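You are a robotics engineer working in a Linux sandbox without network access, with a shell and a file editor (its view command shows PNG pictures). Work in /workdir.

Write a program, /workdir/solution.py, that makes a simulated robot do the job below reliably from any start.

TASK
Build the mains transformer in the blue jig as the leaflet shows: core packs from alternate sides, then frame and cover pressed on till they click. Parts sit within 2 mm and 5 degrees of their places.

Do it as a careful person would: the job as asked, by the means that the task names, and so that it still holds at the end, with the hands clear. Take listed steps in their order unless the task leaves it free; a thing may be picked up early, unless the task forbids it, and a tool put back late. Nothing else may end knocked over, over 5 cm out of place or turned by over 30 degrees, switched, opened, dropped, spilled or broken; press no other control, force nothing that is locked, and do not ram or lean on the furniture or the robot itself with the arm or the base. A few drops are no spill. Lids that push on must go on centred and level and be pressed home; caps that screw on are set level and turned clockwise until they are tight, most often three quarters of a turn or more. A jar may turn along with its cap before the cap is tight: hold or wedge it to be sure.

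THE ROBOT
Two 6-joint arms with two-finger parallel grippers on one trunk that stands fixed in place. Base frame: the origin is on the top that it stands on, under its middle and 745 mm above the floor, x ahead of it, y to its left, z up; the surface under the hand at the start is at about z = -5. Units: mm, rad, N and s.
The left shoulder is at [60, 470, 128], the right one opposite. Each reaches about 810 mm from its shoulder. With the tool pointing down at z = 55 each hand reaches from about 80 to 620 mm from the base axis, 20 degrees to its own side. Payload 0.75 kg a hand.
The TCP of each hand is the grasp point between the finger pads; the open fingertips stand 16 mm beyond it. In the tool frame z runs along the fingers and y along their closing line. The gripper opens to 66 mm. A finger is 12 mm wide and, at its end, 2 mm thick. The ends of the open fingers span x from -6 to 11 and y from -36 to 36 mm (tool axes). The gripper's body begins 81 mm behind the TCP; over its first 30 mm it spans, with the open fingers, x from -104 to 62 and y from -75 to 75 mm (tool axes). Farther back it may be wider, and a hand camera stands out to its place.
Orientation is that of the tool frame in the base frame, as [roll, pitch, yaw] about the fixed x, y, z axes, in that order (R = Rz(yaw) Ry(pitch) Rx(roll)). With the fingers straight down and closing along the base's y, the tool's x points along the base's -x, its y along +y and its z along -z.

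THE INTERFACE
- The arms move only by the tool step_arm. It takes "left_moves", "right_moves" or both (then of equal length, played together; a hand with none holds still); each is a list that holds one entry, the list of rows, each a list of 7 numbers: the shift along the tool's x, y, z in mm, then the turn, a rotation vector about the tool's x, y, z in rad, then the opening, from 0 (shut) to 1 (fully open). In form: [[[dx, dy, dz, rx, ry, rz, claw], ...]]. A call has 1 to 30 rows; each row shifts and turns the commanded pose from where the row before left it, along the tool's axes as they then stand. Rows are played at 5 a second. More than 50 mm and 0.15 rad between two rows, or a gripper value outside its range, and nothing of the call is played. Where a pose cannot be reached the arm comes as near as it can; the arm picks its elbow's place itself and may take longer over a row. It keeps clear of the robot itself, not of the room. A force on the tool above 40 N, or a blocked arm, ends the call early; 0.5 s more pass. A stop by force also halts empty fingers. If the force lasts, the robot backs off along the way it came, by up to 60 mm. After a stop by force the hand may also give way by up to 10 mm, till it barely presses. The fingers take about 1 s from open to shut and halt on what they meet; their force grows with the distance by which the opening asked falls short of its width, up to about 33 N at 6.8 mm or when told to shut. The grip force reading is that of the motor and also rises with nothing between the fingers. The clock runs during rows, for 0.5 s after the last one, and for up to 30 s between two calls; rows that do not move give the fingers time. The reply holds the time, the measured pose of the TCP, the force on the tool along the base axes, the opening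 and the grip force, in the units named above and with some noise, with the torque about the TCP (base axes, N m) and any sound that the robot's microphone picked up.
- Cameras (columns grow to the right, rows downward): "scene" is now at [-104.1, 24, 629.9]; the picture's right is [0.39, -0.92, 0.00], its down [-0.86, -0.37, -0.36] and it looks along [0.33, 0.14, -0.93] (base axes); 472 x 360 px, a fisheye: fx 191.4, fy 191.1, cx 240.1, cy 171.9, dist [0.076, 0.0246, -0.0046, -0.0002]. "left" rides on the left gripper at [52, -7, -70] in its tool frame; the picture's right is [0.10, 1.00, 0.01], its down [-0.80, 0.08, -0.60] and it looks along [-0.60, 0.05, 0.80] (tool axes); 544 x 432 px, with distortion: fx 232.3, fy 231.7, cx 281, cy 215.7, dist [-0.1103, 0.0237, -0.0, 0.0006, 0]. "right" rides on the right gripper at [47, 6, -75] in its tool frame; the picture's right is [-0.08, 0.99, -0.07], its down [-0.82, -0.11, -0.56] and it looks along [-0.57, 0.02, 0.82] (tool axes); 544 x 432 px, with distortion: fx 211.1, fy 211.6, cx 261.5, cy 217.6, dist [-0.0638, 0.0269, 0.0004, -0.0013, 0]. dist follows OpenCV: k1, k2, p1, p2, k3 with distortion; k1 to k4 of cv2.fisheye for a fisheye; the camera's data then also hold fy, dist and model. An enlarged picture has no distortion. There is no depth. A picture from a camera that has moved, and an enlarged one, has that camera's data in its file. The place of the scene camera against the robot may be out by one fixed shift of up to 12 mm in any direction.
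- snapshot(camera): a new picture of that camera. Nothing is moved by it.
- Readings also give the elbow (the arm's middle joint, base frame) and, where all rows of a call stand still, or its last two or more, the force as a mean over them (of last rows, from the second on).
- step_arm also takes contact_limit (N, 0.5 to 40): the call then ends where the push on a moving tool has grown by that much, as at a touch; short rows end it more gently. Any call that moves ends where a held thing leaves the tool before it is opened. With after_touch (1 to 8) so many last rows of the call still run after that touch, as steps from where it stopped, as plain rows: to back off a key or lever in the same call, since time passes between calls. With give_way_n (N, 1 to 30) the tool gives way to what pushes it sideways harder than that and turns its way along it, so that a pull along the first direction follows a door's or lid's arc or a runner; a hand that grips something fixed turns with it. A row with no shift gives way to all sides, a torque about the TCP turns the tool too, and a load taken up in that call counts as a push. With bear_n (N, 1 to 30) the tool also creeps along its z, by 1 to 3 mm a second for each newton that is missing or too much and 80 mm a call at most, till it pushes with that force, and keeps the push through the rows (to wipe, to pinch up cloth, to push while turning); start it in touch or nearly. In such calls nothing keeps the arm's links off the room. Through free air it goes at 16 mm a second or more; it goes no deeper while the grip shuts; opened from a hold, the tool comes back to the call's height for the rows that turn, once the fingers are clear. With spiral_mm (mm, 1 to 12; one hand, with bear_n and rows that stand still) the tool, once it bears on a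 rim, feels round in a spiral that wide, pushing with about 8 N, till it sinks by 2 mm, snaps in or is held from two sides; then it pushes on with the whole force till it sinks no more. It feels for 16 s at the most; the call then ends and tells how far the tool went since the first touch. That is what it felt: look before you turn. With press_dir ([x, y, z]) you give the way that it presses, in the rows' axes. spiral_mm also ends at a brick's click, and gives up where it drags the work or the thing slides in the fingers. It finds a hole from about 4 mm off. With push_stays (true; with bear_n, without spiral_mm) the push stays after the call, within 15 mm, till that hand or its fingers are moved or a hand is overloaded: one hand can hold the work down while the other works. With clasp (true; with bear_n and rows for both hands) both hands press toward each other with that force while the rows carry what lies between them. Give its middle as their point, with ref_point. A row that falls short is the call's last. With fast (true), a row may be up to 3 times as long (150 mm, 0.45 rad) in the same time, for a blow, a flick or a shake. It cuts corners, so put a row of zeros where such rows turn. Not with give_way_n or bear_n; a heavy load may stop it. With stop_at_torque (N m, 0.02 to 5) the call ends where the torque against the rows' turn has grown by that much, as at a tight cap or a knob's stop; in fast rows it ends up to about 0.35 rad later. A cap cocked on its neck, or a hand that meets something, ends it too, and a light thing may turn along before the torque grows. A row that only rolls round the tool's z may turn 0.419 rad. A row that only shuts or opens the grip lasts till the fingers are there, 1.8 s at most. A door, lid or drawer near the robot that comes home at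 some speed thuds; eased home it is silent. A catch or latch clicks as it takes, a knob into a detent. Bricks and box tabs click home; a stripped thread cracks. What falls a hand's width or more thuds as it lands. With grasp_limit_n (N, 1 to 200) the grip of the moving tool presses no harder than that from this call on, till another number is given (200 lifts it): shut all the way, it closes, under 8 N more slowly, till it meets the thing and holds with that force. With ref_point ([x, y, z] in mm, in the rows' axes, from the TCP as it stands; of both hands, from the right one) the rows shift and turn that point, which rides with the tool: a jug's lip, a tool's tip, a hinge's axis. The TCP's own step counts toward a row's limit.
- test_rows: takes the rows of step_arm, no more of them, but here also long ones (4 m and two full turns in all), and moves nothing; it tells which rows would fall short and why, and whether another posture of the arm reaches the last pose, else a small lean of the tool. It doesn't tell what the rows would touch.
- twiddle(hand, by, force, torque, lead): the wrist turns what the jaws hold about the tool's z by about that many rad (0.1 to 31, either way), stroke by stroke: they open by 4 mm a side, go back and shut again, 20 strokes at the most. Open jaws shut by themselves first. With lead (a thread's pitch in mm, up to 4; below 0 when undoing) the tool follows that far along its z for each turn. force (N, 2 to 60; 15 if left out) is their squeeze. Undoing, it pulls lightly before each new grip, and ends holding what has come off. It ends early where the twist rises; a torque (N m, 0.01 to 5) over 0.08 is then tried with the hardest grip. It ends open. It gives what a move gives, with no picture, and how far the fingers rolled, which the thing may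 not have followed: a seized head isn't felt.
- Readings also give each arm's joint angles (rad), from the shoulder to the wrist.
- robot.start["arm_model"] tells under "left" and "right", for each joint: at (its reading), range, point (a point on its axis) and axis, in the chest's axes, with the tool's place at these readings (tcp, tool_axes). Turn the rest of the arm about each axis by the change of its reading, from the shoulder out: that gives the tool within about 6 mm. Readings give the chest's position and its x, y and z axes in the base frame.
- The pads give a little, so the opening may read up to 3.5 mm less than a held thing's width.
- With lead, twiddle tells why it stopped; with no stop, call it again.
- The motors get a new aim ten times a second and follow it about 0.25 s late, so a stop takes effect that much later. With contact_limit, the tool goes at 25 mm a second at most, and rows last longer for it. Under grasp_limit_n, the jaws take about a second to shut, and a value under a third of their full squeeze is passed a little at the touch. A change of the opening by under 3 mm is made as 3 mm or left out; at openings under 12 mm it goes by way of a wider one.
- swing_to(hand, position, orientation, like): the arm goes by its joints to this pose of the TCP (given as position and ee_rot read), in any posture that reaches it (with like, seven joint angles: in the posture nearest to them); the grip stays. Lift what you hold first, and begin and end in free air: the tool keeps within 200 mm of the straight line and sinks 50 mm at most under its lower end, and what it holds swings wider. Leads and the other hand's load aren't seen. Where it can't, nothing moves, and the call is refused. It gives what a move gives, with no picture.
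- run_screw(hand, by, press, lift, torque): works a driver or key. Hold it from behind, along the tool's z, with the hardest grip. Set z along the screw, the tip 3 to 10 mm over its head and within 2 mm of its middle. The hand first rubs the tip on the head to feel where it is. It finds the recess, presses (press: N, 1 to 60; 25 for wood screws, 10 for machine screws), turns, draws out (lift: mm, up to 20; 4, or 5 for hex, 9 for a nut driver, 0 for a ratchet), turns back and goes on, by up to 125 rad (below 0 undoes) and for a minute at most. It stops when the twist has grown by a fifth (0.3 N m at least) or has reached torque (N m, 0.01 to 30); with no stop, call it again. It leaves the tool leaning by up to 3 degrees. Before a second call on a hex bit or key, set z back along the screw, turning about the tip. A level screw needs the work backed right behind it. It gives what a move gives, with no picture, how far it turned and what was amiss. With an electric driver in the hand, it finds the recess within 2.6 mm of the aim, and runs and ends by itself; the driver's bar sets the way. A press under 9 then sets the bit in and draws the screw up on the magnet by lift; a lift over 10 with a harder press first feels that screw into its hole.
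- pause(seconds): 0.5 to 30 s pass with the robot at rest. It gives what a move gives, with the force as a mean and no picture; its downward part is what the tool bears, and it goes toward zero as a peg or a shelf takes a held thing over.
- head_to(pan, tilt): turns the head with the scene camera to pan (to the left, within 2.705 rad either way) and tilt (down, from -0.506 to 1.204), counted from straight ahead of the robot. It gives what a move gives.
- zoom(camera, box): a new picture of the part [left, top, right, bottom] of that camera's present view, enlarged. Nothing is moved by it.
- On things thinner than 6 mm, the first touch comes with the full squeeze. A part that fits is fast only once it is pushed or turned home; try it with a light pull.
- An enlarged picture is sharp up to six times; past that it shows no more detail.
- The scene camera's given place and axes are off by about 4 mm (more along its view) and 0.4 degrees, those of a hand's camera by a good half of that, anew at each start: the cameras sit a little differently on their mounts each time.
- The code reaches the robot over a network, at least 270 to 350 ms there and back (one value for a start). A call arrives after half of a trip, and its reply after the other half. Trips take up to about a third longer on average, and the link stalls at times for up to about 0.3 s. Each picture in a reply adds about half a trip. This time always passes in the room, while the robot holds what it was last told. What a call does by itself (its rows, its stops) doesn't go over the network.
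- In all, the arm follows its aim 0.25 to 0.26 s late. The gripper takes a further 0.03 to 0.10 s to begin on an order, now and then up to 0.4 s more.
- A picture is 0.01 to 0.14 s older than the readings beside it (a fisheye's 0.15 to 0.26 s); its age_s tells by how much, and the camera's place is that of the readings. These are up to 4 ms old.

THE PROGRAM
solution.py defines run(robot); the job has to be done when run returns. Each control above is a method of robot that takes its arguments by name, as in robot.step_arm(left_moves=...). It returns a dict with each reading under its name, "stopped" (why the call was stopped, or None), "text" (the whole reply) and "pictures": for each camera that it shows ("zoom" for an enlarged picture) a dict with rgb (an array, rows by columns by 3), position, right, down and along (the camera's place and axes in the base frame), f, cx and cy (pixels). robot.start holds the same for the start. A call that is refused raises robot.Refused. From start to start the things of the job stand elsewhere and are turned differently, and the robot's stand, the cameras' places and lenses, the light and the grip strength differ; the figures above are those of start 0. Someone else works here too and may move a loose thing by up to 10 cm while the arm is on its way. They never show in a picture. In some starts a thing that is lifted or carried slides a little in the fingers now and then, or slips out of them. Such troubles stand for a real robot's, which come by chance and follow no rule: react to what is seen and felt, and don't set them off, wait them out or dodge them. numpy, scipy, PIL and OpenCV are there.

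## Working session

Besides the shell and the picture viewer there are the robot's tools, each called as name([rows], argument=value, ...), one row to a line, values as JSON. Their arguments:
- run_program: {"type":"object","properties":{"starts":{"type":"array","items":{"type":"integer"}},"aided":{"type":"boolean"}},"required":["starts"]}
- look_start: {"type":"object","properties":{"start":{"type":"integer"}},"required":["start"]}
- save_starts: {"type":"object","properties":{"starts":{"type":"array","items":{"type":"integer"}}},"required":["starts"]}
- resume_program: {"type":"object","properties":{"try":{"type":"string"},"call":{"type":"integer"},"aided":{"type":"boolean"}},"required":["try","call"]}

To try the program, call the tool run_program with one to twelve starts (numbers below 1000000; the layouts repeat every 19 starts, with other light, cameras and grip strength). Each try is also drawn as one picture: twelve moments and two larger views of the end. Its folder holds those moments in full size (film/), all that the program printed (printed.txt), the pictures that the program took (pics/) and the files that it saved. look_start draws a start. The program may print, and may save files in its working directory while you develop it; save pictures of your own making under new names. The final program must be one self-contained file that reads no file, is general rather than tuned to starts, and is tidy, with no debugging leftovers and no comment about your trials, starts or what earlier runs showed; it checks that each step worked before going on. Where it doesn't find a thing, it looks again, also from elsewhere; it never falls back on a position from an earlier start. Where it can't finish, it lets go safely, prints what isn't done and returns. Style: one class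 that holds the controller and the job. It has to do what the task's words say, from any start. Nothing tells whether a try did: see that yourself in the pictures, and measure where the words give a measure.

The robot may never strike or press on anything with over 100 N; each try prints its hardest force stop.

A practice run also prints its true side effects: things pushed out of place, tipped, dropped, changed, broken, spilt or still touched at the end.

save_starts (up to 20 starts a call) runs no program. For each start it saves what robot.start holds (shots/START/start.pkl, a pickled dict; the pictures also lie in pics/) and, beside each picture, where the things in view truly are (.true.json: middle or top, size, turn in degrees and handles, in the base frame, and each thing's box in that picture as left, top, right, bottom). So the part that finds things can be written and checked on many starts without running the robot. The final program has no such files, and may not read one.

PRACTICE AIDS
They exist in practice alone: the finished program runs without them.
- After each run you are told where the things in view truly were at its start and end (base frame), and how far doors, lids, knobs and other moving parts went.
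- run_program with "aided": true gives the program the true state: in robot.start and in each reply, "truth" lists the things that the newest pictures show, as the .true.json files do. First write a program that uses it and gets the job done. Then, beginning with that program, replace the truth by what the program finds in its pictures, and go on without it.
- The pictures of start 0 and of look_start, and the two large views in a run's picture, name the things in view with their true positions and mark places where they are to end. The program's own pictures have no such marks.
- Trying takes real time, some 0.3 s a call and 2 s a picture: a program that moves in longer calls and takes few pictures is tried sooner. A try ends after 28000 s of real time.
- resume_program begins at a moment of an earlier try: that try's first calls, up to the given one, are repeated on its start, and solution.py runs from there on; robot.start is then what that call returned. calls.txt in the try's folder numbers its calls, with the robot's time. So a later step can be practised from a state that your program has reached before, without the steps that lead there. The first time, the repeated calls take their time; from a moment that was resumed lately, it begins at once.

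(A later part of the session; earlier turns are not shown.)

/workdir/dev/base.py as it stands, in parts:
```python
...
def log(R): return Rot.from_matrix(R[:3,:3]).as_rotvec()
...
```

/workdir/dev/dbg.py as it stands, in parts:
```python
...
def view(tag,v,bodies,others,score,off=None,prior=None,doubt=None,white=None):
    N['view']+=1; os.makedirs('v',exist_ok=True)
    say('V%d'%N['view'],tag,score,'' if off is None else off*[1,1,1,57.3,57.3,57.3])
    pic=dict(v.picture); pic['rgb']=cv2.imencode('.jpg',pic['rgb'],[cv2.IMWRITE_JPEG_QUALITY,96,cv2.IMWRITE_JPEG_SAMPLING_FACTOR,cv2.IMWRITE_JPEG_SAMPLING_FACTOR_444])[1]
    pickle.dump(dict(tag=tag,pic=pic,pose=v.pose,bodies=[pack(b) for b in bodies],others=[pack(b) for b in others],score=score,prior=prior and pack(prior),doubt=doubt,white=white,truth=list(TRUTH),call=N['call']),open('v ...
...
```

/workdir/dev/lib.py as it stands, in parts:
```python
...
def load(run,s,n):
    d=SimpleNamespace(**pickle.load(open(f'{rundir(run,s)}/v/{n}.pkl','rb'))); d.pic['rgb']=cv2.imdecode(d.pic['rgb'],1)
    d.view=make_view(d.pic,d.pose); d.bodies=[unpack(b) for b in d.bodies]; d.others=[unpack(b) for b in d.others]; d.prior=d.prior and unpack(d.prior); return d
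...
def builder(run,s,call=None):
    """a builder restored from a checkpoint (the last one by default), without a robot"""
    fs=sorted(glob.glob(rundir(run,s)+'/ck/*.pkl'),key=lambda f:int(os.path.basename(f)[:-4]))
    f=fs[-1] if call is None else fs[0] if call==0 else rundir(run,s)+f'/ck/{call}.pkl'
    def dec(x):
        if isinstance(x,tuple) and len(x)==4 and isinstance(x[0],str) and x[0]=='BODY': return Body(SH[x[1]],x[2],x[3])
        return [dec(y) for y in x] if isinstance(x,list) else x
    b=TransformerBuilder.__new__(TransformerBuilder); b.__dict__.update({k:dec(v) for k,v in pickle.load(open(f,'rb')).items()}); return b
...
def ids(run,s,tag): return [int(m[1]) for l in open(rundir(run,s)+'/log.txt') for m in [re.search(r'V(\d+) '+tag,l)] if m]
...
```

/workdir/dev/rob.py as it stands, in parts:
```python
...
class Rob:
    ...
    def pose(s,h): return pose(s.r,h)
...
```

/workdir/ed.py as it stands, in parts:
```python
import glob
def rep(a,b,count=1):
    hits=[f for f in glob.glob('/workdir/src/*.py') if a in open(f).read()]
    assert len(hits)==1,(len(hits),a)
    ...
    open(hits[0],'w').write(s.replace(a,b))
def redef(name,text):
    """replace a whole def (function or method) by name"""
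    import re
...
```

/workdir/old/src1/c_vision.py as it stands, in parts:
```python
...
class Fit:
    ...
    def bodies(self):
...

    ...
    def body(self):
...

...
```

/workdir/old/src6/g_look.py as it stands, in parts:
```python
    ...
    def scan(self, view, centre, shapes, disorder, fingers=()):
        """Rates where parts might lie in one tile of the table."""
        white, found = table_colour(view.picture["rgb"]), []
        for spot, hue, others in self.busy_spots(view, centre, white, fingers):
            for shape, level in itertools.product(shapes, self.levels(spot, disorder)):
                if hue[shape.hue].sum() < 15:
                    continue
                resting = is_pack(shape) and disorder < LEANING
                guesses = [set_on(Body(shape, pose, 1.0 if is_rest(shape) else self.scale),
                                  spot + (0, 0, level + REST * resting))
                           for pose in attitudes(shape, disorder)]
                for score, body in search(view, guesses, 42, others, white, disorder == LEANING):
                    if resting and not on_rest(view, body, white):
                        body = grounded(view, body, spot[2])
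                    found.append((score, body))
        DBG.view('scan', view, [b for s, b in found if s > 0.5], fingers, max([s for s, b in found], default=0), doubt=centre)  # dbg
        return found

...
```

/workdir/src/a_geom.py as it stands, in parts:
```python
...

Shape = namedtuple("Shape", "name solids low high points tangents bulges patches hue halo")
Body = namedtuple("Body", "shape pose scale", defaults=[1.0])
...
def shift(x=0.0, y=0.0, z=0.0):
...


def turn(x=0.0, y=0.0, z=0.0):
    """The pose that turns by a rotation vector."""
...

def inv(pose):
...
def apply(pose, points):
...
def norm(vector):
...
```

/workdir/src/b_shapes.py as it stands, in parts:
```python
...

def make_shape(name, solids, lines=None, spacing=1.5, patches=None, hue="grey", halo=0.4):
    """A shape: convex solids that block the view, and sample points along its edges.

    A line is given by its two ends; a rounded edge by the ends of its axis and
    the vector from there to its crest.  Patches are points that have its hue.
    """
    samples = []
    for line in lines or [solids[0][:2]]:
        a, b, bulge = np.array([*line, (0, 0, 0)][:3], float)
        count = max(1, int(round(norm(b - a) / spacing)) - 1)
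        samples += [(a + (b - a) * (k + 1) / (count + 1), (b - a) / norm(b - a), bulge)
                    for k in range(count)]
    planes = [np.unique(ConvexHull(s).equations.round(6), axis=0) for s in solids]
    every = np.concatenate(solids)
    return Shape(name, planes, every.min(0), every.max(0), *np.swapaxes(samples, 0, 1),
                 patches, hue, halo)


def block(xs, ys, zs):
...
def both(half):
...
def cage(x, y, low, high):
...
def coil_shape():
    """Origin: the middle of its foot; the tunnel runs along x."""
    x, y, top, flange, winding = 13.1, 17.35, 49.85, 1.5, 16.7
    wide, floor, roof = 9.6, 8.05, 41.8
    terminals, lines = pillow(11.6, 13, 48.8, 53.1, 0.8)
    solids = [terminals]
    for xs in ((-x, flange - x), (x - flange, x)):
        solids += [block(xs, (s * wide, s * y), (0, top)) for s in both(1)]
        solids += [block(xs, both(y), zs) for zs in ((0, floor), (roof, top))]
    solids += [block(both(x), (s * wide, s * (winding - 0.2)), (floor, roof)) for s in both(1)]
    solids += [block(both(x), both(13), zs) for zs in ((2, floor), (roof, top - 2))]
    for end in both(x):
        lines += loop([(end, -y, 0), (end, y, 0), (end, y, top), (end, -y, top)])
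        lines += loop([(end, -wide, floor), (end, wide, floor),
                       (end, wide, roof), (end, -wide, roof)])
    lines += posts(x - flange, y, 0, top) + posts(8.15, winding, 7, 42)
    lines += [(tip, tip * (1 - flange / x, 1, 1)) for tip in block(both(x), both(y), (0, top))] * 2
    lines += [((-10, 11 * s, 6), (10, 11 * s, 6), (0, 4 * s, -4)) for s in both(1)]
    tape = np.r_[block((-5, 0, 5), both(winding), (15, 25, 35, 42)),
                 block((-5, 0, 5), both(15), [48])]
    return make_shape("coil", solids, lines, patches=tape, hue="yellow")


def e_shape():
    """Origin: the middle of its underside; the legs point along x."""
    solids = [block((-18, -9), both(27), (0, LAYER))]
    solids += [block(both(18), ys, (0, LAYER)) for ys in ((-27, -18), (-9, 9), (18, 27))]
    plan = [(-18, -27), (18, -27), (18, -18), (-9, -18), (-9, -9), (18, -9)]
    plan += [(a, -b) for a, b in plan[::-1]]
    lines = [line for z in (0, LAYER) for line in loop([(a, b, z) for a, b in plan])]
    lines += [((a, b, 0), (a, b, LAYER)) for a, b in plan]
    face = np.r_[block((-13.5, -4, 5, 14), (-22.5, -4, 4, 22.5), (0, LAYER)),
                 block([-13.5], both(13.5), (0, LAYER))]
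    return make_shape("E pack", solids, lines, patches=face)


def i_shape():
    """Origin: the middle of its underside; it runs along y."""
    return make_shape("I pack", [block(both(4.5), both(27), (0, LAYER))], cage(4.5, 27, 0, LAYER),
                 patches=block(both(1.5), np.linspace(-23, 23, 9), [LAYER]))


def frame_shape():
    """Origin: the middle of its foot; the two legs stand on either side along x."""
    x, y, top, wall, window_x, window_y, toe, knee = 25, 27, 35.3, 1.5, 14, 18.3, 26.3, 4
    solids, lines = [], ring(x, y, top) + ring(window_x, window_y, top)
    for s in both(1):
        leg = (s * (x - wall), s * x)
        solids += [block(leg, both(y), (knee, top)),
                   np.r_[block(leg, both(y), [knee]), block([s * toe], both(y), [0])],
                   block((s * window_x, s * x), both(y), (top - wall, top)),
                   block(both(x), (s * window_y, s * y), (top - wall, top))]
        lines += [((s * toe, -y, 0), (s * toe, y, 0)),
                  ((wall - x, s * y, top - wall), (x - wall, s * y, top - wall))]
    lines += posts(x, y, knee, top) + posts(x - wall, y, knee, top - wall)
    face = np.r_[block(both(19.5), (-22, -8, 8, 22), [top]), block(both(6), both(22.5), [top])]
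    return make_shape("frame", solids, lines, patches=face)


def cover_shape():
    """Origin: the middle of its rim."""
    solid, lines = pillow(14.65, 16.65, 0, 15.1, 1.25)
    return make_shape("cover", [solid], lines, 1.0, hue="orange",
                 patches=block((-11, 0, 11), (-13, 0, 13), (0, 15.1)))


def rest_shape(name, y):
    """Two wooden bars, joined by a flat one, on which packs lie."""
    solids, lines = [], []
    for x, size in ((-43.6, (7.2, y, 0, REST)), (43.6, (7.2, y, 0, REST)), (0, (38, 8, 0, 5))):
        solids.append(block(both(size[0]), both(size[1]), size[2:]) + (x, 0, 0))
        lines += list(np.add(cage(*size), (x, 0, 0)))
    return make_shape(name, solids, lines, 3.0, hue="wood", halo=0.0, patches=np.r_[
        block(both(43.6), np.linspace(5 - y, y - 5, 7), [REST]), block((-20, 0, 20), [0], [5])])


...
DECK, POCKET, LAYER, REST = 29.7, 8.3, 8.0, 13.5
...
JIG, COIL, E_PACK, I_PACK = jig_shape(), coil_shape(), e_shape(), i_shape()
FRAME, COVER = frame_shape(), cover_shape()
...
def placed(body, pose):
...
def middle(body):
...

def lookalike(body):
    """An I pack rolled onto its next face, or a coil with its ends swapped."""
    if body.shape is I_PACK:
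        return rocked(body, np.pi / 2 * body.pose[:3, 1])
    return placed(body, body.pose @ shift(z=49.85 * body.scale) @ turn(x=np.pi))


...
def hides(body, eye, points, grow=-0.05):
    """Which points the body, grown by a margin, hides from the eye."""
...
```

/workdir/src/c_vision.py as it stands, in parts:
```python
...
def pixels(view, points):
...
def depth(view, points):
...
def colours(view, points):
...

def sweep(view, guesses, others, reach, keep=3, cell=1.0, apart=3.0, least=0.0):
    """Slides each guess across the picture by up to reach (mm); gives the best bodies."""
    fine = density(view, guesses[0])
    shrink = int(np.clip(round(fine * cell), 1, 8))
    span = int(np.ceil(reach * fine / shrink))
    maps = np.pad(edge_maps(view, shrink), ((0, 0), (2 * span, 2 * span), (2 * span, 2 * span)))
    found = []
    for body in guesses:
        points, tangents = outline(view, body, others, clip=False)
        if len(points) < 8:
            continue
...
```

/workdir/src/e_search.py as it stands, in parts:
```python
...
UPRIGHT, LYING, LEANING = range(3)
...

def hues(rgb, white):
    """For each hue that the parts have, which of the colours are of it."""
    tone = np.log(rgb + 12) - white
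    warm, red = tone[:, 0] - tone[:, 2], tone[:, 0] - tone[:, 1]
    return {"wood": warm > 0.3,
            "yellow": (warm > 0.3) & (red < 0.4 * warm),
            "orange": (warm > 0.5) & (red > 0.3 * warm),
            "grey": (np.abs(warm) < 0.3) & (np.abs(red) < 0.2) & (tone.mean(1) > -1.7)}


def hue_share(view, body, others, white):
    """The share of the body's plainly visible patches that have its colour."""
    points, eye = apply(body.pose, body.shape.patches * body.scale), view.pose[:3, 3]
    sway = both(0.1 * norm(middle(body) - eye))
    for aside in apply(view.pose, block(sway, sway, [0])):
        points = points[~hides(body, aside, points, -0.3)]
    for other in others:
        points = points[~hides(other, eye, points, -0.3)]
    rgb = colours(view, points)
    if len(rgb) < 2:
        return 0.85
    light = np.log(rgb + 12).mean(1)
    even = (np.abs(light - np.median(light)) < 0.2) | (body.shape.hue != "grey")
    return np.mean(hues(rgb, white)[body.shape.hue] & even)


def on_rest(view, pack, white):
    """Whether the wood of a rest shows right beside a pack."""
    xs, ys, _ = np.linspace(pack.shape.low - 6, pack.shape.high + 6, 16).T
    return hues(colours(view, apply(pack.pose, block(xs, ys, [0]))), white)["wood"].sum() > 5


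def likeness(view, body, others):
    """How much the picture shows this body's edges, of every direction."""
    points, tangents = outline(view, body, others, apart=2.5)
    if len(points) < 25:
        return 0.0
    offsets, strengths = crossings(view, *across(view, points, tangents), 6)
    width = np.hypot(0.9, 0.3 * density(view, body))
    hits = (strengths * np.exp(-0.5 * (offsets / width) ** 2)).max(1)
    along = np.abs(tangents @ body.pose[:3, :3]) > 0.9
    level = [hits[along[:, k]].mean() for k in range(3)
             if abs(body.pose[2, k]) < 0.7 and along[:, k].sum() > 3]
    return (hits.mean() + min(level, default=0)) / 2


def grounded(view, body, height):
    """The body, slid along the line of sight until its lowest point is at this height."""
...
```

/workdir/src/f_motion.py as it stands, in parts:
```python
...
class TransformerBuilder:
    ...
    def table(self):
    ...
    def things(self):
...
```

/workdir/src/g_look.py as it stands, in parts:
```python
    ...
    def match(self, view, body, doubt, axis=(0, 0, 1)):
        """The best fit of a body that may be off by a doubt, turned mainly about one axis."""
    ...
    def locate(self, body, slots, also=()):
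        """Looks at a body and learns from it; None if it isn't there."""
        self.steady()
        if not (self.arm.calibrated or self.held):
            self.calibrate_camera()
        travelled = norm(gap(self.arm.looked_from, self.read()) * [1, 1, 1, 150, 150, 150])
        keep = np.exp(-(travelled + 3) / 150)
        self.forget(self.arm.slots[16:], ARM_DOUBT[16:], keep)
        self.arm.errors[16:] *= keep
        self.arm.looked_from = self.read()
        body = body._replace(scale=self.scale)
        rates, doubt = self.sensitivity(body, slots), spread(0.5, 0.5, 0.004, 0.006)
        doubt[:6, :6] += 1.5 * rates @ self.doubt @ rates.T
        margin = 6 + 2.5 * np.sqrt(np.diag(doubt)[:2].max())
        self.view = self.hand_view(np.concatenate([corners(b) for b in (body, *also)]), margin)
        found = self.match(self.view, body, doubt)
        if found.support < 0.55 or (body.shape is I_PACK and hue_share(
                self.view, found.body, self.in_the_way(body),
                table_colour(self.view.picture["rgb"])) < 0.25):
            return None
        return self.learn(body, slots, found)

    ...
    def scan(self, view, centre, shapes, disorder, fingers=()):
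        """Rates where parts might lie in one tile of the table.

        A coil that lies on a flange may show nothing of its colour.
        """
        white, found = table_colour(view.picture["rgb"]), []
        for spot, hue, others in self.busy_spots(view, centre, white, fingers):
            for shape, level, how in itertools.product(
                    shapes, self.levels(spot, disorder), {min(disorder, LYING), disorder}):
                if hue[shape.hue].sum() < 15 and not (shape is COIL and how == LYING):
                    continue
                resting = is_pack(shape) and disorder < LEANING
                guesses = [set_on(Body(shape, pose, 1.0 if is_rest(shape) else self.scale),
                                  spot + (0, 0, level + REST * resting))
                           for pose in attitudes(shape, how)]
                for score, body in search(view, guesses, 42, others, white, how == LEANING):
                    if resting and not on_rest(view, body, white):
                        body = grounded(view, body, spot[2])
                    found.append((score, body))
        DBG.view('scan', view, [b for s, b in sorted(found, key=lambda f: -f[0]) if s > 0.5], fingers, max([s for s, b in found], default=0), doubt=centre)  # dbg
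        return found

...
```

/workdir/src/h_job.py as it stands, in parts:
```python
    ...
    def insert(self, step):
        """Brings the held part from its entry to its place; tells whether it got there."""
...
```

```bash
cd /workdir && python - <<'EOF'
from ed import *
# ---- colour patches in groups
rep('patches hue halo")','patches halo")')
rep('''spacing=1.5, patches=None, hue="grey", halo=0.4):''','''spacing=1.5, halo=0.4, **patches):''')
rep('''the vector from there to its crest.  Patches are points that have its hue.''','''the vector from there to its crest.  Patches are points that have a hue, the
    most telling hue first.''')
rep('''                 patches, hue, halo)''','''                 patches, halo)''')
rep('''                 block((-5, 0, 5), both(15), [48])]
    return make_shape("coil", solids, lines, patches=tape, hue="yellow")''','''                 block((-5, 0, 5), both(15), [48]), block((-5, 0, 5), both(6), [2])]
    return make_shape("coil", solids, lines, yellow=tape,
                      pale=block(both(x), both(13.5), (5, 15, 25, 35, 45)))''')
rep('''    return make_shape("E pack", solids, lines, patches=face)''','''    sides = np.r_[block((-12, -4, 4, 12), both(27), [4]), block(both(18), (-22.5, 0, 22.5), [4])]
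    return make_shape("E pack", solids, lines, grey=face, dark=sides)''')
rep('''    return make_shape("I pack", [block(both(4.5), both(27), (0, LAYER))], cage(4.5, 27, 0, LAYER),
                 patches=block(both(1.5), np.linspace(-23, 23, 9), [LAYER]))''','''    ys = np.linspace(-23, 23, 9)
    return make_shape("I pack", [block(both(4.5), both(27), (0, LAYER))], cage(4.5, 27, 0, LAYER),
                      grey=block(both(1.5), ys, (0, LAYER)), dark=block(both(4.5), ys, [4]))''')
rep('''    face = np.r_[block(both(19.5), (-22, -8, 8, 22), [top]), block(both(6), both(22.5), [top])]
    return make_shape("frame", solids, lines, patches=face)''','''    face = np.r_[block(both(19.5), (-22, -8, 8, 22), (top - wall, top)),
                 block(both(6), both(22.5), (top - wall, top))]
    return make_shape("frame", solids, lines, grey=face,
                      shaded=block(both(x), (-20, 0, 20), (8, 18, 28)))''')
rep('''    return make_shape("cover", [solid], lines, 1.0, hue="orange",
                 patches=block((-11, 0, 11), (-13, 0, 13), (0, 15.1)))''','''    faces = np.r_[block((-11, 0, 11), (-13, 0, 13), (0, 15.1)),
                  block(both(14.65), both(8), [7.5]), block(both(8), both(16.65), [7.5])]
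    return make_shape("cover", [solid], lines, 1.0, orange=faces)''')
rep('3.0, hue="wood", halo=0.0, patches=np.r_[','3.0, halo=0.0, wood=np.r_[')
redef('hues','''
def hues(rgb, white):
    """For each hue that the parts have, which of the colours are of it."""
    tone = np.log(rgb + 12) - white
    warm, red, light = tone[:, 0] - tone[:, 2], tone[:, 0] - tone[:, 1], tone.mean(1)
    neutral = (np.abs(warm) < 0.3) & (np.abs(red) < 0.2)
    return {"wood": warm > 0.3,
            "yellow": (warm > 0.3) & (red < 0.4 * warm),
            "orange": (warm > 0.5) & (red > 0.3 * warm),
            "pale": (np.abs(warm - 0.2) < 0.4) & (np.abs(red) < 0.25) & (light > -0.7),
            "grey": neutral & (light > -1.7),
            "shaded": neutral & (light > -1.9),
            "dark": neutral & (light < -0.3)}
''')
redef('hue_share','''
def hue_share(view, body, others, white):
    """The share of the body's plainly visible patches that have their hue."""
    sway = both(0.1 * depth(view, middle(body)))
    eyes = [(body, eye) for eye in apply(view.pose, block(sway, sway, [0]))]
    for hue, points in body.shape.patches.items():
        points = apply(body.pose, points * body.scale)
        for other, eye in eyes + [(other, view.pose[:3, 3]) for other in others]:
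            points = points[~hides(other, eye, points, -0.3)]
        rgb = colours(view, points)
        if len(rgb) > 2:
            light = np.log(rgb + 12).mean(1)
            even = (np.abs(light - np.median(light)) < 0.2) | (hue not in ("grey", "shaded"))
            return np.mean(hues(rgb, white)[hue] & even)
    return 0.0


def ends_swapped(view, body, others):
    """Whether a coil or a cover shows its other end than it should; None if no end shows.

    The foot of a coil is wrapped in yellow tape, and that of a cover is hollow.
    """
    eye, height = view.pose[:3, 3], body.shape.high[2]
    sight = apply(inv(body.pose), eye) / body.scale
    on_top = sight[2] > height / 2
    z = height if on_top else 0
    inner, rim = (apply(body.pose, block(both(x), (-8, -4, 0, 4, 8), [z]) * body.scale)
                  for x in (3, body.shape.high[0] - 1.8))
    for other in others:
        inner, rim = (points[~hides(other, eye, points, 1)] for points in (inner, rim))
    inner, rim = (np.log(colours(view, points) + 12) for points in (inner, rim))
    if (sight[2] - z) * (1 if on_top else -1) < 0.3 * norm(sight) or min(len(inner), len(rim)) < 4:
        return None
    if body.shape is COIL:
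        return (np.median(inner[:, 0] - inner[:, 2]) > 0.6) == on_top
    return (np.median(inner.mean(1)) < np.median(rim.mean(1)) - 0.1) == on_top
''')
rep('''                if hue[shape.hue].sum() < 15 and not (shape is COIL and how == LYING):
''','''                needed = list(shape.patches)[:2 if how == LYING else 1]
                if all(hue[name].sum() < 15 for name in needed):
''')
rep('''        """Rates where parts might lie in one tile of the table.

        A coil that lies on a flange may show nothing of its colour.
        """
''','''        """Rates where parts might lie in one tile of the table."""
''')
redef('lookalike','''
def upended(body):
    """The body, turned upside down where it is."""
    height = 49.85 if body.shape is COIL else body.shape.low[2] + body.shape.high[2]
    return placed(body, body.pose @ shift(z=height * body.scale) @ turn(x=np.pi))
''')
EOF
cat > dev/ends1.py <<'EOF'
import sys; sys.path.insert(0,'/workdir/dev')
from lib import *
def vals(view,body):
    sight = apply(inv(body.pose), view.pose[:3,3]) / body.scale; h=body.shape.high[2]; top=sight[2]>h/2; z=h*top
    i,r=(np.log(colours(view,apply(body.pose, block(both(x), (-8, -4, 0, 4, 8), [z]) * body.scale))+12) for x in (3, body.shape.high[0] - 1.8))
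    return ('T' if top else 'F')+'%.2f'%(np.median(i[:,0]-i[:,2]) if body.shape is COIL else np.median(i.mean(1))-np.median(r.mean(1)))
for name in ('cover','coil'):
  print(name)
  for run in (33,36,37):
    for d in sorted(glob.glob(f'/workdir/runs/{run:03d}_start*')):
      s=d.split('start')[1]; out=[]
      for n in ids(run,s,'match '+name):
        p=pickle.load(open(f'{d}/v/{n}.pkl','rb'))
        if p['doubt'][2,2]<40 or p['score']<.55: continue
        v=load(run,s,n); e=ends_swapped(v.view,v.bodies[0],v.others); out.append((f'{n}:' if e else '')+vals(v.view,v.bodies[0])+{None:'?',True:'!',False:''}[e])
      print(s,*out,end=' | ')
    print()
EOF
python dev/ends1.py
```

```text
cover
21 | 26 T0.03 | 27 T0.12 | 28 | 29 T0.03 | 30 T-0.01 | 31 T0.03 | 33 T0.01 | 34 T-0.01 | 35 T0.04 | 36 T-0.09 | 37 T-0.01 | 
11 T0.02 | 13 T0.00 T-0.00 | 15 T-0.00 | 2 | 21 T-0.02 | 28 | 30 T0.02 T0.00 T0.04 | 34 T-0.02 | 36 T-0.08 | 37 T0.05 | 4 | 9 T0.01 | 
40 T-0.04 242:F0.01! T-0.08 249:T-0.15! 251:T-0.10! 255:F0.36! 256:F-0.03! 257:F-0.10! 259:F0.19! T0.39 T0.34 | 41 | 42 | 43 T-0.03 T0.02 T-0.05 T-0.05 | 44 | 45 | 46 T0.02 T-0.01 | 47 T0.01 T0.37 265:T-0.21! 274:T-0.26! 292:T-0.16! 305:T-0.27! 322:T-0.16! | 48 | 49 T0.01 T-0.02 | 50 T0.04 229:F0.01! 232:T-0.44! 235:T-0.16! 249:T-0.15! 254:T-0.25! 269:T-0.19! 283:T-0.23! | 51 T0.03 388:F0.00! 391:F-0.01! 394:T-0.33! T0.11 T0.34 T0.15 T0.14 410:T-0.14! 411:T-0.12! T0.30 T-0.06 417:T-0.11! | 
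coil
21 T0.07 T0.06 T0.06 T0.06 T0.05 | 26 T0.12 | 27 T0.09 T0.06 | 28 T0.16 | 29 T0.06 | 30 T0.19 | 31 T0.22 | 33 T0.04 | 34 T0.08 | 35 T0.08 | 36 T0.05 | 37 T0.10 | 
11 T0.09 | 13 T0.07 | 15 T0.09 | 2 T0.08 T0.13? T0.09? T0.22 T0.10? T0.04? T0.06? T0.16? | 21 T0.06 T0.06 | 28 T0.17 | 30 T0.19 | 34 T0.08 | 36 T0.05 | 37 T0.09 | 4 T0.20 | 9 T0.21 | 
40 T0.08 T0.00? T0.06 | 41 T0.09 34:T0.96! T0.13 | 42 T0.14 T0.21 T0.17 | 43 T0.03 T0.03 | 44 T0.16 31:T1.71! T0.02? T0.23 | 45 T0.20 35:T1.35! T0.21 T0.20 | 46 T0.00 T0.09 T0.08? T0.05 | 47 T0.11 T0.05 T0.11 T0.16 T0.10 T0.12? T0.15 T0.11 | 48 T0.19 33:T1.41! 37:T1.28! 55:T1.29! | 49 T0.07 T0.17 T0.09 | 50 T0.13 T0.11? T0.14 | 51 T0.13 T0.16 T0.12 | 
```

```bash
cd /workdir && python - <<'EOF'
from ed import *
rep('''def sweep(view, guesses, others, reach, keep=3, cell=1.0, apart=3.0, least=0.0):
    """Slides each guess across the picture by up to reach (mm); gives the best bodies."""
''','''def orange_flattened(view):
    """The view with nothing but the outlines of orange things."""
    warmth = np.clip(view.tone[..., :1] - view.tone[..., 2:], 0.3, 0.9)
    return view._replace(tone=warmth.repeat(3, 2), maps=view.maps.setdefault("orange", {}))


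def sweep(view, guesses, others, reach, keep=3, cell=1.0, apart=3.0, least=0.0):
    """Slides each guess across the picture by up to reach (mm); gives the best bodies."""
    view = orange_flattened(view) if guesses[0].shape is COVER else view
''')
EOF
cat > dev/ends2.py <<'EOF'
import sys; sys.path.insert(0,'/workdir/dev')
from lib import *
def vals(view,body):
    sight = apply(inv(body.pose), view.pose[:3,3]) / body.scale; h=body.shape.high[2]; top=sight[2]>h/2; z=h*top
    G=block(np.arange(-12,13,2),np.arange(-14,15,2),[z]); uv=pixels(view,apply(body.pose,G*body.scale)).astype(np.float32)
    L=cv2.remap(cv2.GaussianBlur(np.log(view.picture['rgb'][...,0]+12.),(0,0),1),uv[None],None,1)[0].reshape(13,15)
    A=np.c_[G[:,:2],np.ones(len(G))]; r=L.ravel()-A@np.linalg.lstsq(A,L.ravel(),rcond=None)[0]
    return ('T' if top else 'F')+'%.0f'%(r.std()*1000)
b=builder(37,40)
for run in (33,36,37):
    for d in sorted(glob.glob(f'/workdir/runs/{run:03d}_start*')):
      s=d.split('start')[1]; out=[]
      for n in ids(run,s,'match cover'):
        p=pickle.load(open(f'{d}/v/{n}.pkl','rb'))
        if p['doubt'][2,2]<40 or p['score']<.55: continue
        v=load(run,s,n); b.in_the_way=lambda x:v.others; f=b.match(v.view,v.prior,v.doubt)
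        out.append(f'{n}:'*(run==37)+vals(v.view,f.body)+('(%.2f>%.2f)'%(v.score,f.support) if abs(v.score-f.support)>.02 or f.support<.93 else ''))
      print(s,*out,end=' | ')
    print()
EOF
python dev/ends2.py
```

```text
21 | 26 T9 | 27 T19 | 28 | 29 T7 | 30 T14(0.85>0.99) | 31 T13(0.89>0.99) | 33 T6 | 34 T13 | 35 T12 | 36 T23 | 37 T9 | 
11 T10 | 13 T7 T2 | 15 T4 | 2 | 21 T9 | 28 | 30 T13(0.70>0.99) T13 T12 | 34 T14 | 36 T23(0.96>0.93) | 37 T8 | 4 | 9 T1 | 
40 238:T9 242:F2 245:T151 249:T146(0.93>0.98) 251:T161(0.89>0.98) 255:F149 256:F181(0.93>0.96) 257:F144(0.94>0.92) 259:F157(0.91>0.92) 261:T179(0.94>0.89) 262:T146 | 41 | 42 | 43 212:T12 217:T26 218:T16 221:T17 | 44 | 45 | 46 290:T3 294:T8 | 47 257:T13 263:T189(0.89>0.70) 265:T169 274:T197 292:T179 305:T190 322:T191 | 48 | 49 237:T4 242:T9 | 50 225:T10 229:F7 232:T172 235:T180 249:T174 254:T193 269:T184 283:T183 | 51 384:T10 388:F14 391:F5 394:T174 397:T183 403:T175(0.88>0.97) 407:T175(0.94>0.98) 408:T174 410:T169(0.91>0.99) 411:T144(0.86>0.94) 413:T198(0.88>0.97) 415:T146(0.90>0.85) 417:T166 | 
```

```bash
cd /workdir && wc -l src/*.py && cat make.py ed.py exp.py && cat src/a_geom.py src/b_shapes.py
```

```text
   102 src/a_geom.py
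   313 src/b_shapes.py
   211 src/c_vision.py
    78 src/d_arm.py
   196 src/e_search.py
   313 src/f_motion.py
   356 src/g_look.py
   622 src/h_job.py
  2191 total
import glob,sys,re
parts=[open(f).read().strip('\n') for f in sorted(glob.glob('/workdir/src/[a-z]_*.py'))]
s=''
for p in parts: s+=('' if not s else '\n\n' if p.startswith(' ') else '\n\n\n')+p
s+='\n'
if 'final' in sys.argv: s=''.join(l for l in s.splitlines(True) if not l.rstrip().endswith('# dbg'))
else: s=s.replace('import itertools\n','import itertools\nimport sys; sys.path.insert(0, "/workdir/dev"); import dbg as DBG\n',1)
compile(s,'solution.py','exec'); open('/workdir/solution.py','w').write(s); print(len(s.splitlines()),'lines')
import glob
def rep(a,b,count=1):
    hits=[f for f in glob.glob('/workdir/src/*.py') if a in open(f).read()]
    assert len(hits)==1,(len(hits),a)
    s=open(hits[0]).read(); assert count==0 or s.count(a)==count,(s.count(a),a)
    open(hits[0],'w').write(s.replace(a,b))
def redef(name,text):
    """replace a whole def (function or method) by name"""
    import re
    hits=[(f,m) for f in glob.glob('/workdir/src/*.py') for m in re.finditer(r'^( {0,4})def %s\('%name,open(f).read(),re.M)]
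    assert len(hits)==1,(len(hits),name)
    f,m=hits[0]; s=open(f).read(); n=len(m[1])
    e=re.search(r'\n\n+ {0,%d}\S'%n,s[m.end():]); end=m.end()+e.start() if e else len(s.rstrip('\n'))
    t=text.strip('\n')
    open(f,'w').write(s[:m.start()]+t+s[end:] if t else s[:m.start()].rstrip('\n')+s[end:])
"""exp.py file : solution.py = sources + experiment"""
import sys,subprocess
subprocess.run(['python','/workdir/make.py'])
open('/workdir/solution.py','a').write('\n\n'+open(sys.argv[1]).read())
"""Builds an EI mains transformer in its jig with two soft-jointed arms.

The scene camera finds the things.  The hand cameras then measure, by fitting
solid models to edges, where a part lies, how it sits in the fingers and where
the jig is; every fine move closes the loop on these measurements.
Lengths are in mm, angles in rad, and poses are 4 x 4 matrices.
"""
import contextlib
import functools
import itertools
from collections import namedtuple
from types import SimpleNamespace

import cv2
import numpy as np
from scipy.spatial import ConvexHull
from scipy.spatial.transform import Rotation

HANDS = ("left", "right")
DEG = np.pi / 180

Shape = namedtuple("Shape", "name solids low high points tangents bulges patches halo")
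Body = namedtuple("Body", "shape pose scale", defaults=[1.0])
View = namedtuple("View", "picture pose f size tone maps")
Fit = namedtuple("Fit", "body support information")
Plan = namedtuple("Plan", "cost arm index part grip berth", defaults=[None])


# ---------------------------------------------------------------- geometry

def frame(rot=None, at=None):
    pose = np.eye(4)
    if rot is not None:
        pose[:3, :3] = rot
    if at is not None:
        pose[:3, 3] = at
    return pose


def shift(x=0.0, y=0.0, z=0.0):
    return frame(at=(x, y, z))


def turn(x=0.0, y=0.0, z=0.0):
    """The pose that turns by a rotation vector."""
    return frame(cv2.Rodrigues(np.array([x, y, z], float))[0])


def inv(pose):
    return frame(pose[:3, :3].T, -pose[:3, :3].T @ pose[:3, 3])


def rotvec(pose):
    return Rotation.from_matrix(pose[:3, :3]).as_rotvec()


def apply(pose, points):
    return np.asarray(points, float) @ pose[:3, :3].T + pose[:3, 3]


def gap(a, b):
    """Shift and rotation vector that lead from pose a to b, in the outer axes."""
    return np.r_[b[:3, 3] - a[:3, 3], rotvec(b[:3, :3] @ a[:3, :3].T)]


def nudged(pose, step):
    """The pose after a shift and a turn about its own origin, in the outer axes."""
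    return frame(turn(*step[3:6])[:3, :3] @ pose[:3, :3], pose[:3, 3] + step[:3])


def yaw_of(pose):
    return np.arctan2(pose[1, 0] - pose[0, 1], pose[0, 0] + pose[1, 1])


def tilt_of(pose, axis=(0, 0, 1)):
    """How far an axis of the pose leans from the vertical."""
    return np.arccos(np.clip(pose[2, :3] @ axis, -1, 1))


def lean_of(tool):
    return tilt_of(tool, (0, 0, -1))


def flat(x, y, z, yaw):
    return shift(x, y, z) @ turn(z=yaw)


def norm(vector):
    return float(np.linalg.norm(vector))


def norms(vectors):
    return np.linalg.norm(vectors, axis=-1)


def between(a, b, share):
    return nudged(a, gap(a, b) * share)


def cheapest(plans):
    """The plans that can be carried out, the best first."""
    return sorted((plan for plan in plans if plan.cost < np.inf), key=lambda plan: plan.cost)
# ------------------------------------------------------------------ shapes

def make_shape(name, solids, lines=None, spacing=1.5, halo=0.4, **patches):
    """A shape: convex solids that block the view, and sample points along its edges.

    A line is given by its two ends; a rounded edge by the ends of its axis and
    the vector from there to its crest.  Patches are points that have a hue, the
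    most telling hue first.
    """
    samples = []
    for line in lines or [solids[0][:2]]:
        a, b, bulge = np.array([*line, (0, 0, 0)][:3], float)
        count = max(1, int(round(norm(b - a) / spacing)) - 1)
        samples += [(a + (b - a) * (k + 1) / (count + 1), (b - a) / norm(b - a), bulge)
                    for k in range(count)]
    planes = [np.unique(ConvexHull(s).equations.round(6), axis=0) for s in solids]
    every = np.concatenate(solids)
    return Shape(name, planes, every.min(0), every.max(0), *np.swapaxes(samples, 0, 1),
                 patches, halo)


def block(xs, ys, zs):
    return np.array(list(itertools.product(xs, ys, zs)), float)


def both(half):
    return (-half, half)


def loop(points):
    return list(zip(points, points[1:] + points[:1]))


def ring(x, y, z):
    """The outline of a level rectangle with these half sides."""
    return loop([(-x, -y, z), (x, -y, z), (x, y, z), (-x, y, z)])


def posts(x, y, low, high):
    return [((a, b, low), (a, b, high)) for a in both(x) for b in both(y)]


def cage(x, y, low, high):
    return ring(x, y, low) + ring(x, y, high) + posts(x, y, low, high)


def pillow(x, y, low, high, radius):
    """The solid and the edges of a box with rounded edges."""
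    centre = np.array([0, 0, (low + high) / 2])
    lines = [(a, b, radius * np.sign((np.add(a, b) / 2 - centre).round(6)) / np.sqrt(2))
             for a, b in cage(x - radius, y - radius, low + radius, high - radius)]
    cut = 0.3 * radius
    return block(both(x - cut), both(y - cut), (low + cut, high - cut)), lines


def disc(x, y, z, radius):
    return np.array([apply(flat(x, y, z, k * 30 * DEG), (radius, 0, 0)) for k in range(12)])


def jig_shape():
    """Origin: the middle of the pocket, level with the deck; x runs along the deck."""
    x, y, pocket_x, pocket_y = 75, 22.9, 13.75, 18.05
    plate, lines = pillow(94.9, 44.85, -DECK, 8 - DECK, 2)
    solids = [plate, block(both(x), both(y), (-DECK, -POCKET))]
    solids += [block((s * pocket_x, s * x), both(y), (-POCKET - 1, 0)) for s in both(1)]
    solids += [block(both(x), (s * pocket_y, s * y), (-POCKET - 1, 0)) for s in both(1)]
    lines += cage(x, y, 8 - DECK, 0) + cage(pocket_x, pocket_y, -POCKET, 0)
    for bolt in block(both(85), both(35), [10 - DECK]):
        lines += loop([bolt + apply(turn(z=k * 60 * DEG), (0, 4.2, 0)) for k in range(6)])
    return make_shape("jig", solids, lines, 2.0)


def coil_shape():
    """Origin: the middle of its foot; the tunnel runs along x."""
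    x, y, top, flange, winding = 13.1, 17.35, 49.85, 1.5, 16.7
    wide, floor, roof = 9.6, 8.05, 41.8
    terminals, lines = pillow(11.6, 13, 48.8, 53.1, 0.8)
    solids = [terminals]
    for xs in ((-x, flange - x), (x - flange, x)):
        solids += [block(xs, (s * wide, s * y), (0, top)) for s in both(1)]
        solids += [block(xs, both(y), zs) for zs in ((0, floor), (roof, top))]
    solids += [block(both(x), (s * wide, s * (winding - 0.2)), (floor, roof)) for s in both(1)]
    solids += [block(both(x), both(13), zs) for zs in ((2, floor), (roof, top - 2))]
    for end in both(x):
        lines += loop([(end, -y, 0), (end, y, 0), (end, y, top), (end, -y, top)])
        lines += loop([(end, -wide, floor), (end, wide, floor),
                       (end, wide, roof), (end, -wide, roof)])
    lines += posts(x - flange, y, 0, top) + posts(8.15, winding, 7, 42)
    lines += [(tip, tip * (1 - flange / x, 1, 1)) for tip in block(both(x), both(y), (0, top))] * 2
    lines += [((-10, 11 * s, 6), (10, 11 * s, 6), (0, 4 * s, -4)) for s in both(1)]
    tape = np.r_[block((-5, 0, 5), both(winding), (15, 25, 35, 42)),
                 block((-5, 0, 5), both(15), [48]), block((-5, 0, 5), both(6), [2])]
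    return make_shape("coil", solids, lines, yellow=tape,
                      pale=block(both(x), both(13.5), (5, 15, 25, 35, 45)))


def e_shape():
    """Origin: the middle of its underside; the legs point along x."""
    solids = [block((-18, -9), both(27), (0, LAYER))]
    solids += [block(both(18), ys, (0, LAYER)) for ys in ((-27, -18), (-9, 9), (18, 27))]
    plan = [(-18, -27), (18, -27), (18, -18), (-9, -18), (-9, -9), (18, -9)]
    plan += [(a, -b) for a, b in plan[::-1]]
    lines = [line for z in (0, LAYER) for line in loop([(a, b, z) for a, b in plan])]
    lines += [((a, b, 0), (a, b, LAYER)) for a, b in plan]
    face = np.r_[block((-13.5, -4, 5, 14), (-22.5, -4, 4, 22.5), (0, LAYER)),
                 block([-13.5], both(13.5), (0, LAYER))]
    sides = np.r_[block((-12, -4, 4, 12), both(27), [4]), block(both(18), (-22.5, 0, 22.5), [4])]
    return make_shape("E pack", solids, lines, grey=face, dark=sides)


def i_shape():
    """Origin: the middle of its underside; it runs along y."""
    ys = np.linspace(-23, 23, 9)
    return make_shape("I pack", [block(both(4.5), both(27), (0, LAYER))], cage(4.5, 27, 0, LAYER),
                      grey=block(both(1.5), ys, (0, LAYER)), dark=block(both(4.5), ys, [4]))


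def frame_shape():
    """Origin: the middle of its foot; the two legs stand on either side along x."""
    x, y, top, wall, window_x, window_y, toe, knee = 25, 27, 35.3, 1.5, 14, 18.3, 26.3, 4
    solids, lines = [], ring(x, y, top) + ring(window_x, window_y, top)
    for s in both(1):
        leg = (s * (x - wall), s * x)
        solids += [block(leg, both(y), (knee, top)),
                   np.r_[block(leg, both(y), [knee]), block([s * toe], both(y), [0])],
                   block((s * window_x, s * x), both(y), (top - wall, top)),
                   block(both(x), (s * window_y, s * y), (top - wall, top))]
        lines += [((s * toe, -y, 0), (s * toe, y, 0)),
                  ((wall - x, s * y, top - wall), (x - wall, s * y, top - wall))]
    lines += posts(x, y, knee, top) + posts(x - wall, y, knee, top - wall)
    face = np.r_[block(both(19.5), (-22, -8, 8, 22), (top - wall, top)),
                 block(both(6), both(22.5), (top - wall, top))]
    return make_shape("frame", solids, lines, grey=face,
                      shaded=block(both(x), (-20, 0, 20), (8, 18, 28)))


def cover_shape():
    """Origin: the middle of its rim."""
    solid, lines = pillow(14.65, 16.65, 0, 15.1, 1.25)
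    faces = np.r_[block((-11, 0, 11), (-13, 0, 13), (0, 15.1)),
                  block(both(14.65), both(8), [7.5]), block(both(8), both(16.65), [7.5])]
    return make_shape("cover", [solid], lines, 1.0, orange=faces)


def rest_shape(name, y):
    """Two wooden bars, joined by a flat one, on which packs lie."""
    solids, lines = [], []
    for x, size in ((-43.6, (7.2, y, 0, REST)), (43.6, (7.2, y, 0, REST)), (0, (38, 8, 0, 5))):
        solids.append(block(both(size[0]), both(size[1]), size[2:]) + (x, 0, 0))
        lines += list(np.add(cage(*size), (x, 0, 0)))
    return make_shape(name, solids, lines, 3.0, halo=0.0, wood=np.r_[
        block(both(43.6), np.linspace(5 - y, y - 5, 7), [REST]), block((-20, 0, 20), [0], [5])])


def finger_section(opening, side, up):
    """The corners of a finger, some way up from its end: two inner ones, two outer ones."""
    inner, outer = opening / 2 - 0.06 + 0.096 * up, opening / 2 + 1.4 + 0.405 * up
    front, back, z = 8.6 + 0.213 * up, -1.48 - 0.351 * up, TIP[2] - up
    return [(back, side * inner, z), (front, side * inner, z),
            (front, side * outer, z), (back, side * outer, z)]


def finger_backs(opening, ups=(0, 7, 15, 28, 42, 56)):
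    """Points on the outer faces of both fingers, in the tool frame."""
    ends = np.array([finger_section(opening, side, up)[2:] for side in both(1) for up in ups])
    return np.r_[ends[:, 0], ends[:, 1], ends.mean(1)]


@functools.cache
def swept(width, opening):
    """Points that the fingers pass as they come along the tool's z and close on a width."""
    tips = np.concatenate([finger_section(opening, side, 0)[:2] for side in both(1)])
    return np.concatenate([finger_backs(width), finger_backs(opening, range(0, 60, 3)),
                           *(tips - (0, 0, up) for up in range(0, 60, 3))])


def fingers_shape(opening):
    """Both fingers in the tool frame."""
    solids, lines = [], []
    for side in both(1):
        end, root, base = (finger_section(opening, side, up) for up in (0, 30, 70))
        solids.append(np.array(end + base))
        lines += [end[0:2], end[1:3], (end[0], root[0]), (end[2], root[2])]
    return make_shape("fingers", solids, lines, 1.0, halo=0.8)


DECK, POCKET, LAYER, REST = 29.7, 8.3, 8.0, 13.5
TIP = np.array([3.55, 0, 15.7])
JIG, COIL, E_PACK, I_PACK = jig_shape(), coil_shape(), e_shape(), i_shape()
FRAME, COVER = frame_shape(), cover_shape()
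RESTS = [rest_shape("long rest", 72.5), rest_shape("short rest", 47.5)]
BOARD = turn(x=60 * DEG)
LEAFLET = make_shape("leaflet", [np.r_[apply(BOARD, block(both(222), (-3, 320), [0])),
                                       block(both(222), [200], [0])]])
POLE = Body(make_shape("pole", [np.r_[disc(0, 0, -10, 55), disc(0, 0, 38, 52), disc(0, 0, 52, 40)],
                                np.r_[disc(0, 0, 40, 35), disc(0, 0, 100, 29)],
                                np.r_[disc(0, 0, 100, 22), disc(-160, 0, 600, 28)]]), frame())
STAND = make_shape("arm stand", [block((-215, 125), both(115), (-140, -118)),
                                 np.r_[disc(0, 0, -128, 75), disc(0, 0, 60, 75)]])
GUARDED = Body(make_shape("guarded zone", [block((-200, 0), both(72), (-140, -30))] + [
    np.concatenate([disc(*centre, 77) for centre in block([x], both(y), (-98, -37))])
    for x, y in ((-18, 38), (37, 26))]), frame())


def is_pack(shape):
    return shape.name.endswith("pack")


def is_rest(shape):
    return shape.name.endswith("rest")


def placed(body, pose):
    return body._replace(pose=pose)


def moved(body, by):
    return body._replace(pose=by @ body.pose)


def corners(body):
    return apply(body.pose, block(*zip(body.shape.low, body.shape.high)) * body.scale)


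def middle(body):
    return apply(body.pose, (body.shape.low + body.shape.high) / 2 * body.scale)


def rocked(body, angles):
    """The body, turned about its middle by a rotation vector."""
    return moved(body, frame(at=middle(body)) @ turn(*angles) @ frame(at=-middle(body)))


def up_of(body):
    """The axis of the body, with its sign, that points most nearly upward."""
    row = body.pose[2, :3]
    return np.sign(row) * (np.abs(row) == np.abs(row).max())


def levelled(body):
    """The body, turned about its middle until it lies level on its nearest face."""
    axis = np.cross(body.pose[:3, :3] @ up_of(body), (0, 0, 1))
    return rocked(body, axis / np.sinc(np.arcsin(norm(axis)) / np.pi))


def upended(body):
    """The body, turned upside down where it is."""
    height = 49.85 if body.shape is COIL else body.shape.low[2] + body.shape.high[2]
    return placed(body, body.pose @ shift(z=height * body.scale) @ turn(x=np.pi))


def leans(body):
    return tilt_of(body.pose, up_of(body)) > 0.07


def set_on(body, spot):
    """The body, shifted until it lies on a spot."""
    return moved(body, frame(at=spot - np.r_[middle(body)[:2], corners(body)[:, 2].min()]))


def clearance(body, points):
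    """How far each point lies outside the body, at least."""
    local = apply(inv(body.pose), points)
    return np.min([(local @ planes[:, :3].T + planes[:, 3] * body.scale).max(-1)
                   for planes in body.shape.solids], 0)


def overlap(a, b, margin=0.0):
    """Whether the outlines of two bodies on the table come within a margin of each other."""
    boxes = []
    for body in (a, b):
        centre, size, angle = cv2.minAreaRect(corners(body)[:, :2].astype(np.float32))
        boxes.append((centre, tuple(np.maximum(np.add(size, margin), 1)), angle))
    return cv2.rotatedRectangleIntersection(*boxes)[0] != cv2.INTERSECT_NONE


def collides(a, b):
    """Whether two bodies cannot both be where they are."""
    points = np.r_[apply(a.pose, a.shape.points * a.scale), [middle(a)]]
    return (clearance(b, points).min() < -2.5
            or (a.shape is b.shape and norm(middle(a) - middle(b)) < 7))


def twins(a, b):
    """Whether two bodies are two rough sightings of the same thing."""
    return (a.shape is b.shape and norm((middle(a) - middle(b))[:2]) < 22
            and abs(a.pose[:3, 1] @ b.pose[:3, 1]) > 0.99)


def hides(body, eye, points, grow=-0.05):
    """Which points the body, grown by a margin, hides from the eye."""
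    back = inv(body.pose)
    eye = apply(back, eye) / body.scale
    rays = apply(back, points) / body.scale - eye
    hidden = np.zeros(len(rays), bool)
    for planes in body.shape.solids:
        rate = planes[:, :3] @ rays.T
        rate[np.abs(rate) < 1e-9] = 1e-9
        when = (grow - planes[:, 3] - planes[:, :3] @ eye)[:, None] / rate
        hidden |= np.where(rate < 0, when, 0).max(0) < np.where(rate > 0, when, 1).min(0)
    return hidden


def edges(body, eye):
    """Points and tangents of the body's edges as seen from the eye, and which of them exist."""
    points = apply(body.pose, body.shape.points * body.scale)
    tangents = body.shape.tangents @ body.pose[:3, :3].T
    bulges = body.shape.bulges @ body.pose[:3, :3].T * body.scale
    aside = np.cross(points - eye, tangents)
    aside /= norms(aside)[:, None] + 1e-9
    radius, lean = norms(bulges), (aside * bulges).sum(1)
    return (points + aside * (np.sign(lean) * radius)[:, None], tangents,
            np.abs(lean) >= 0.707 * radius)
```

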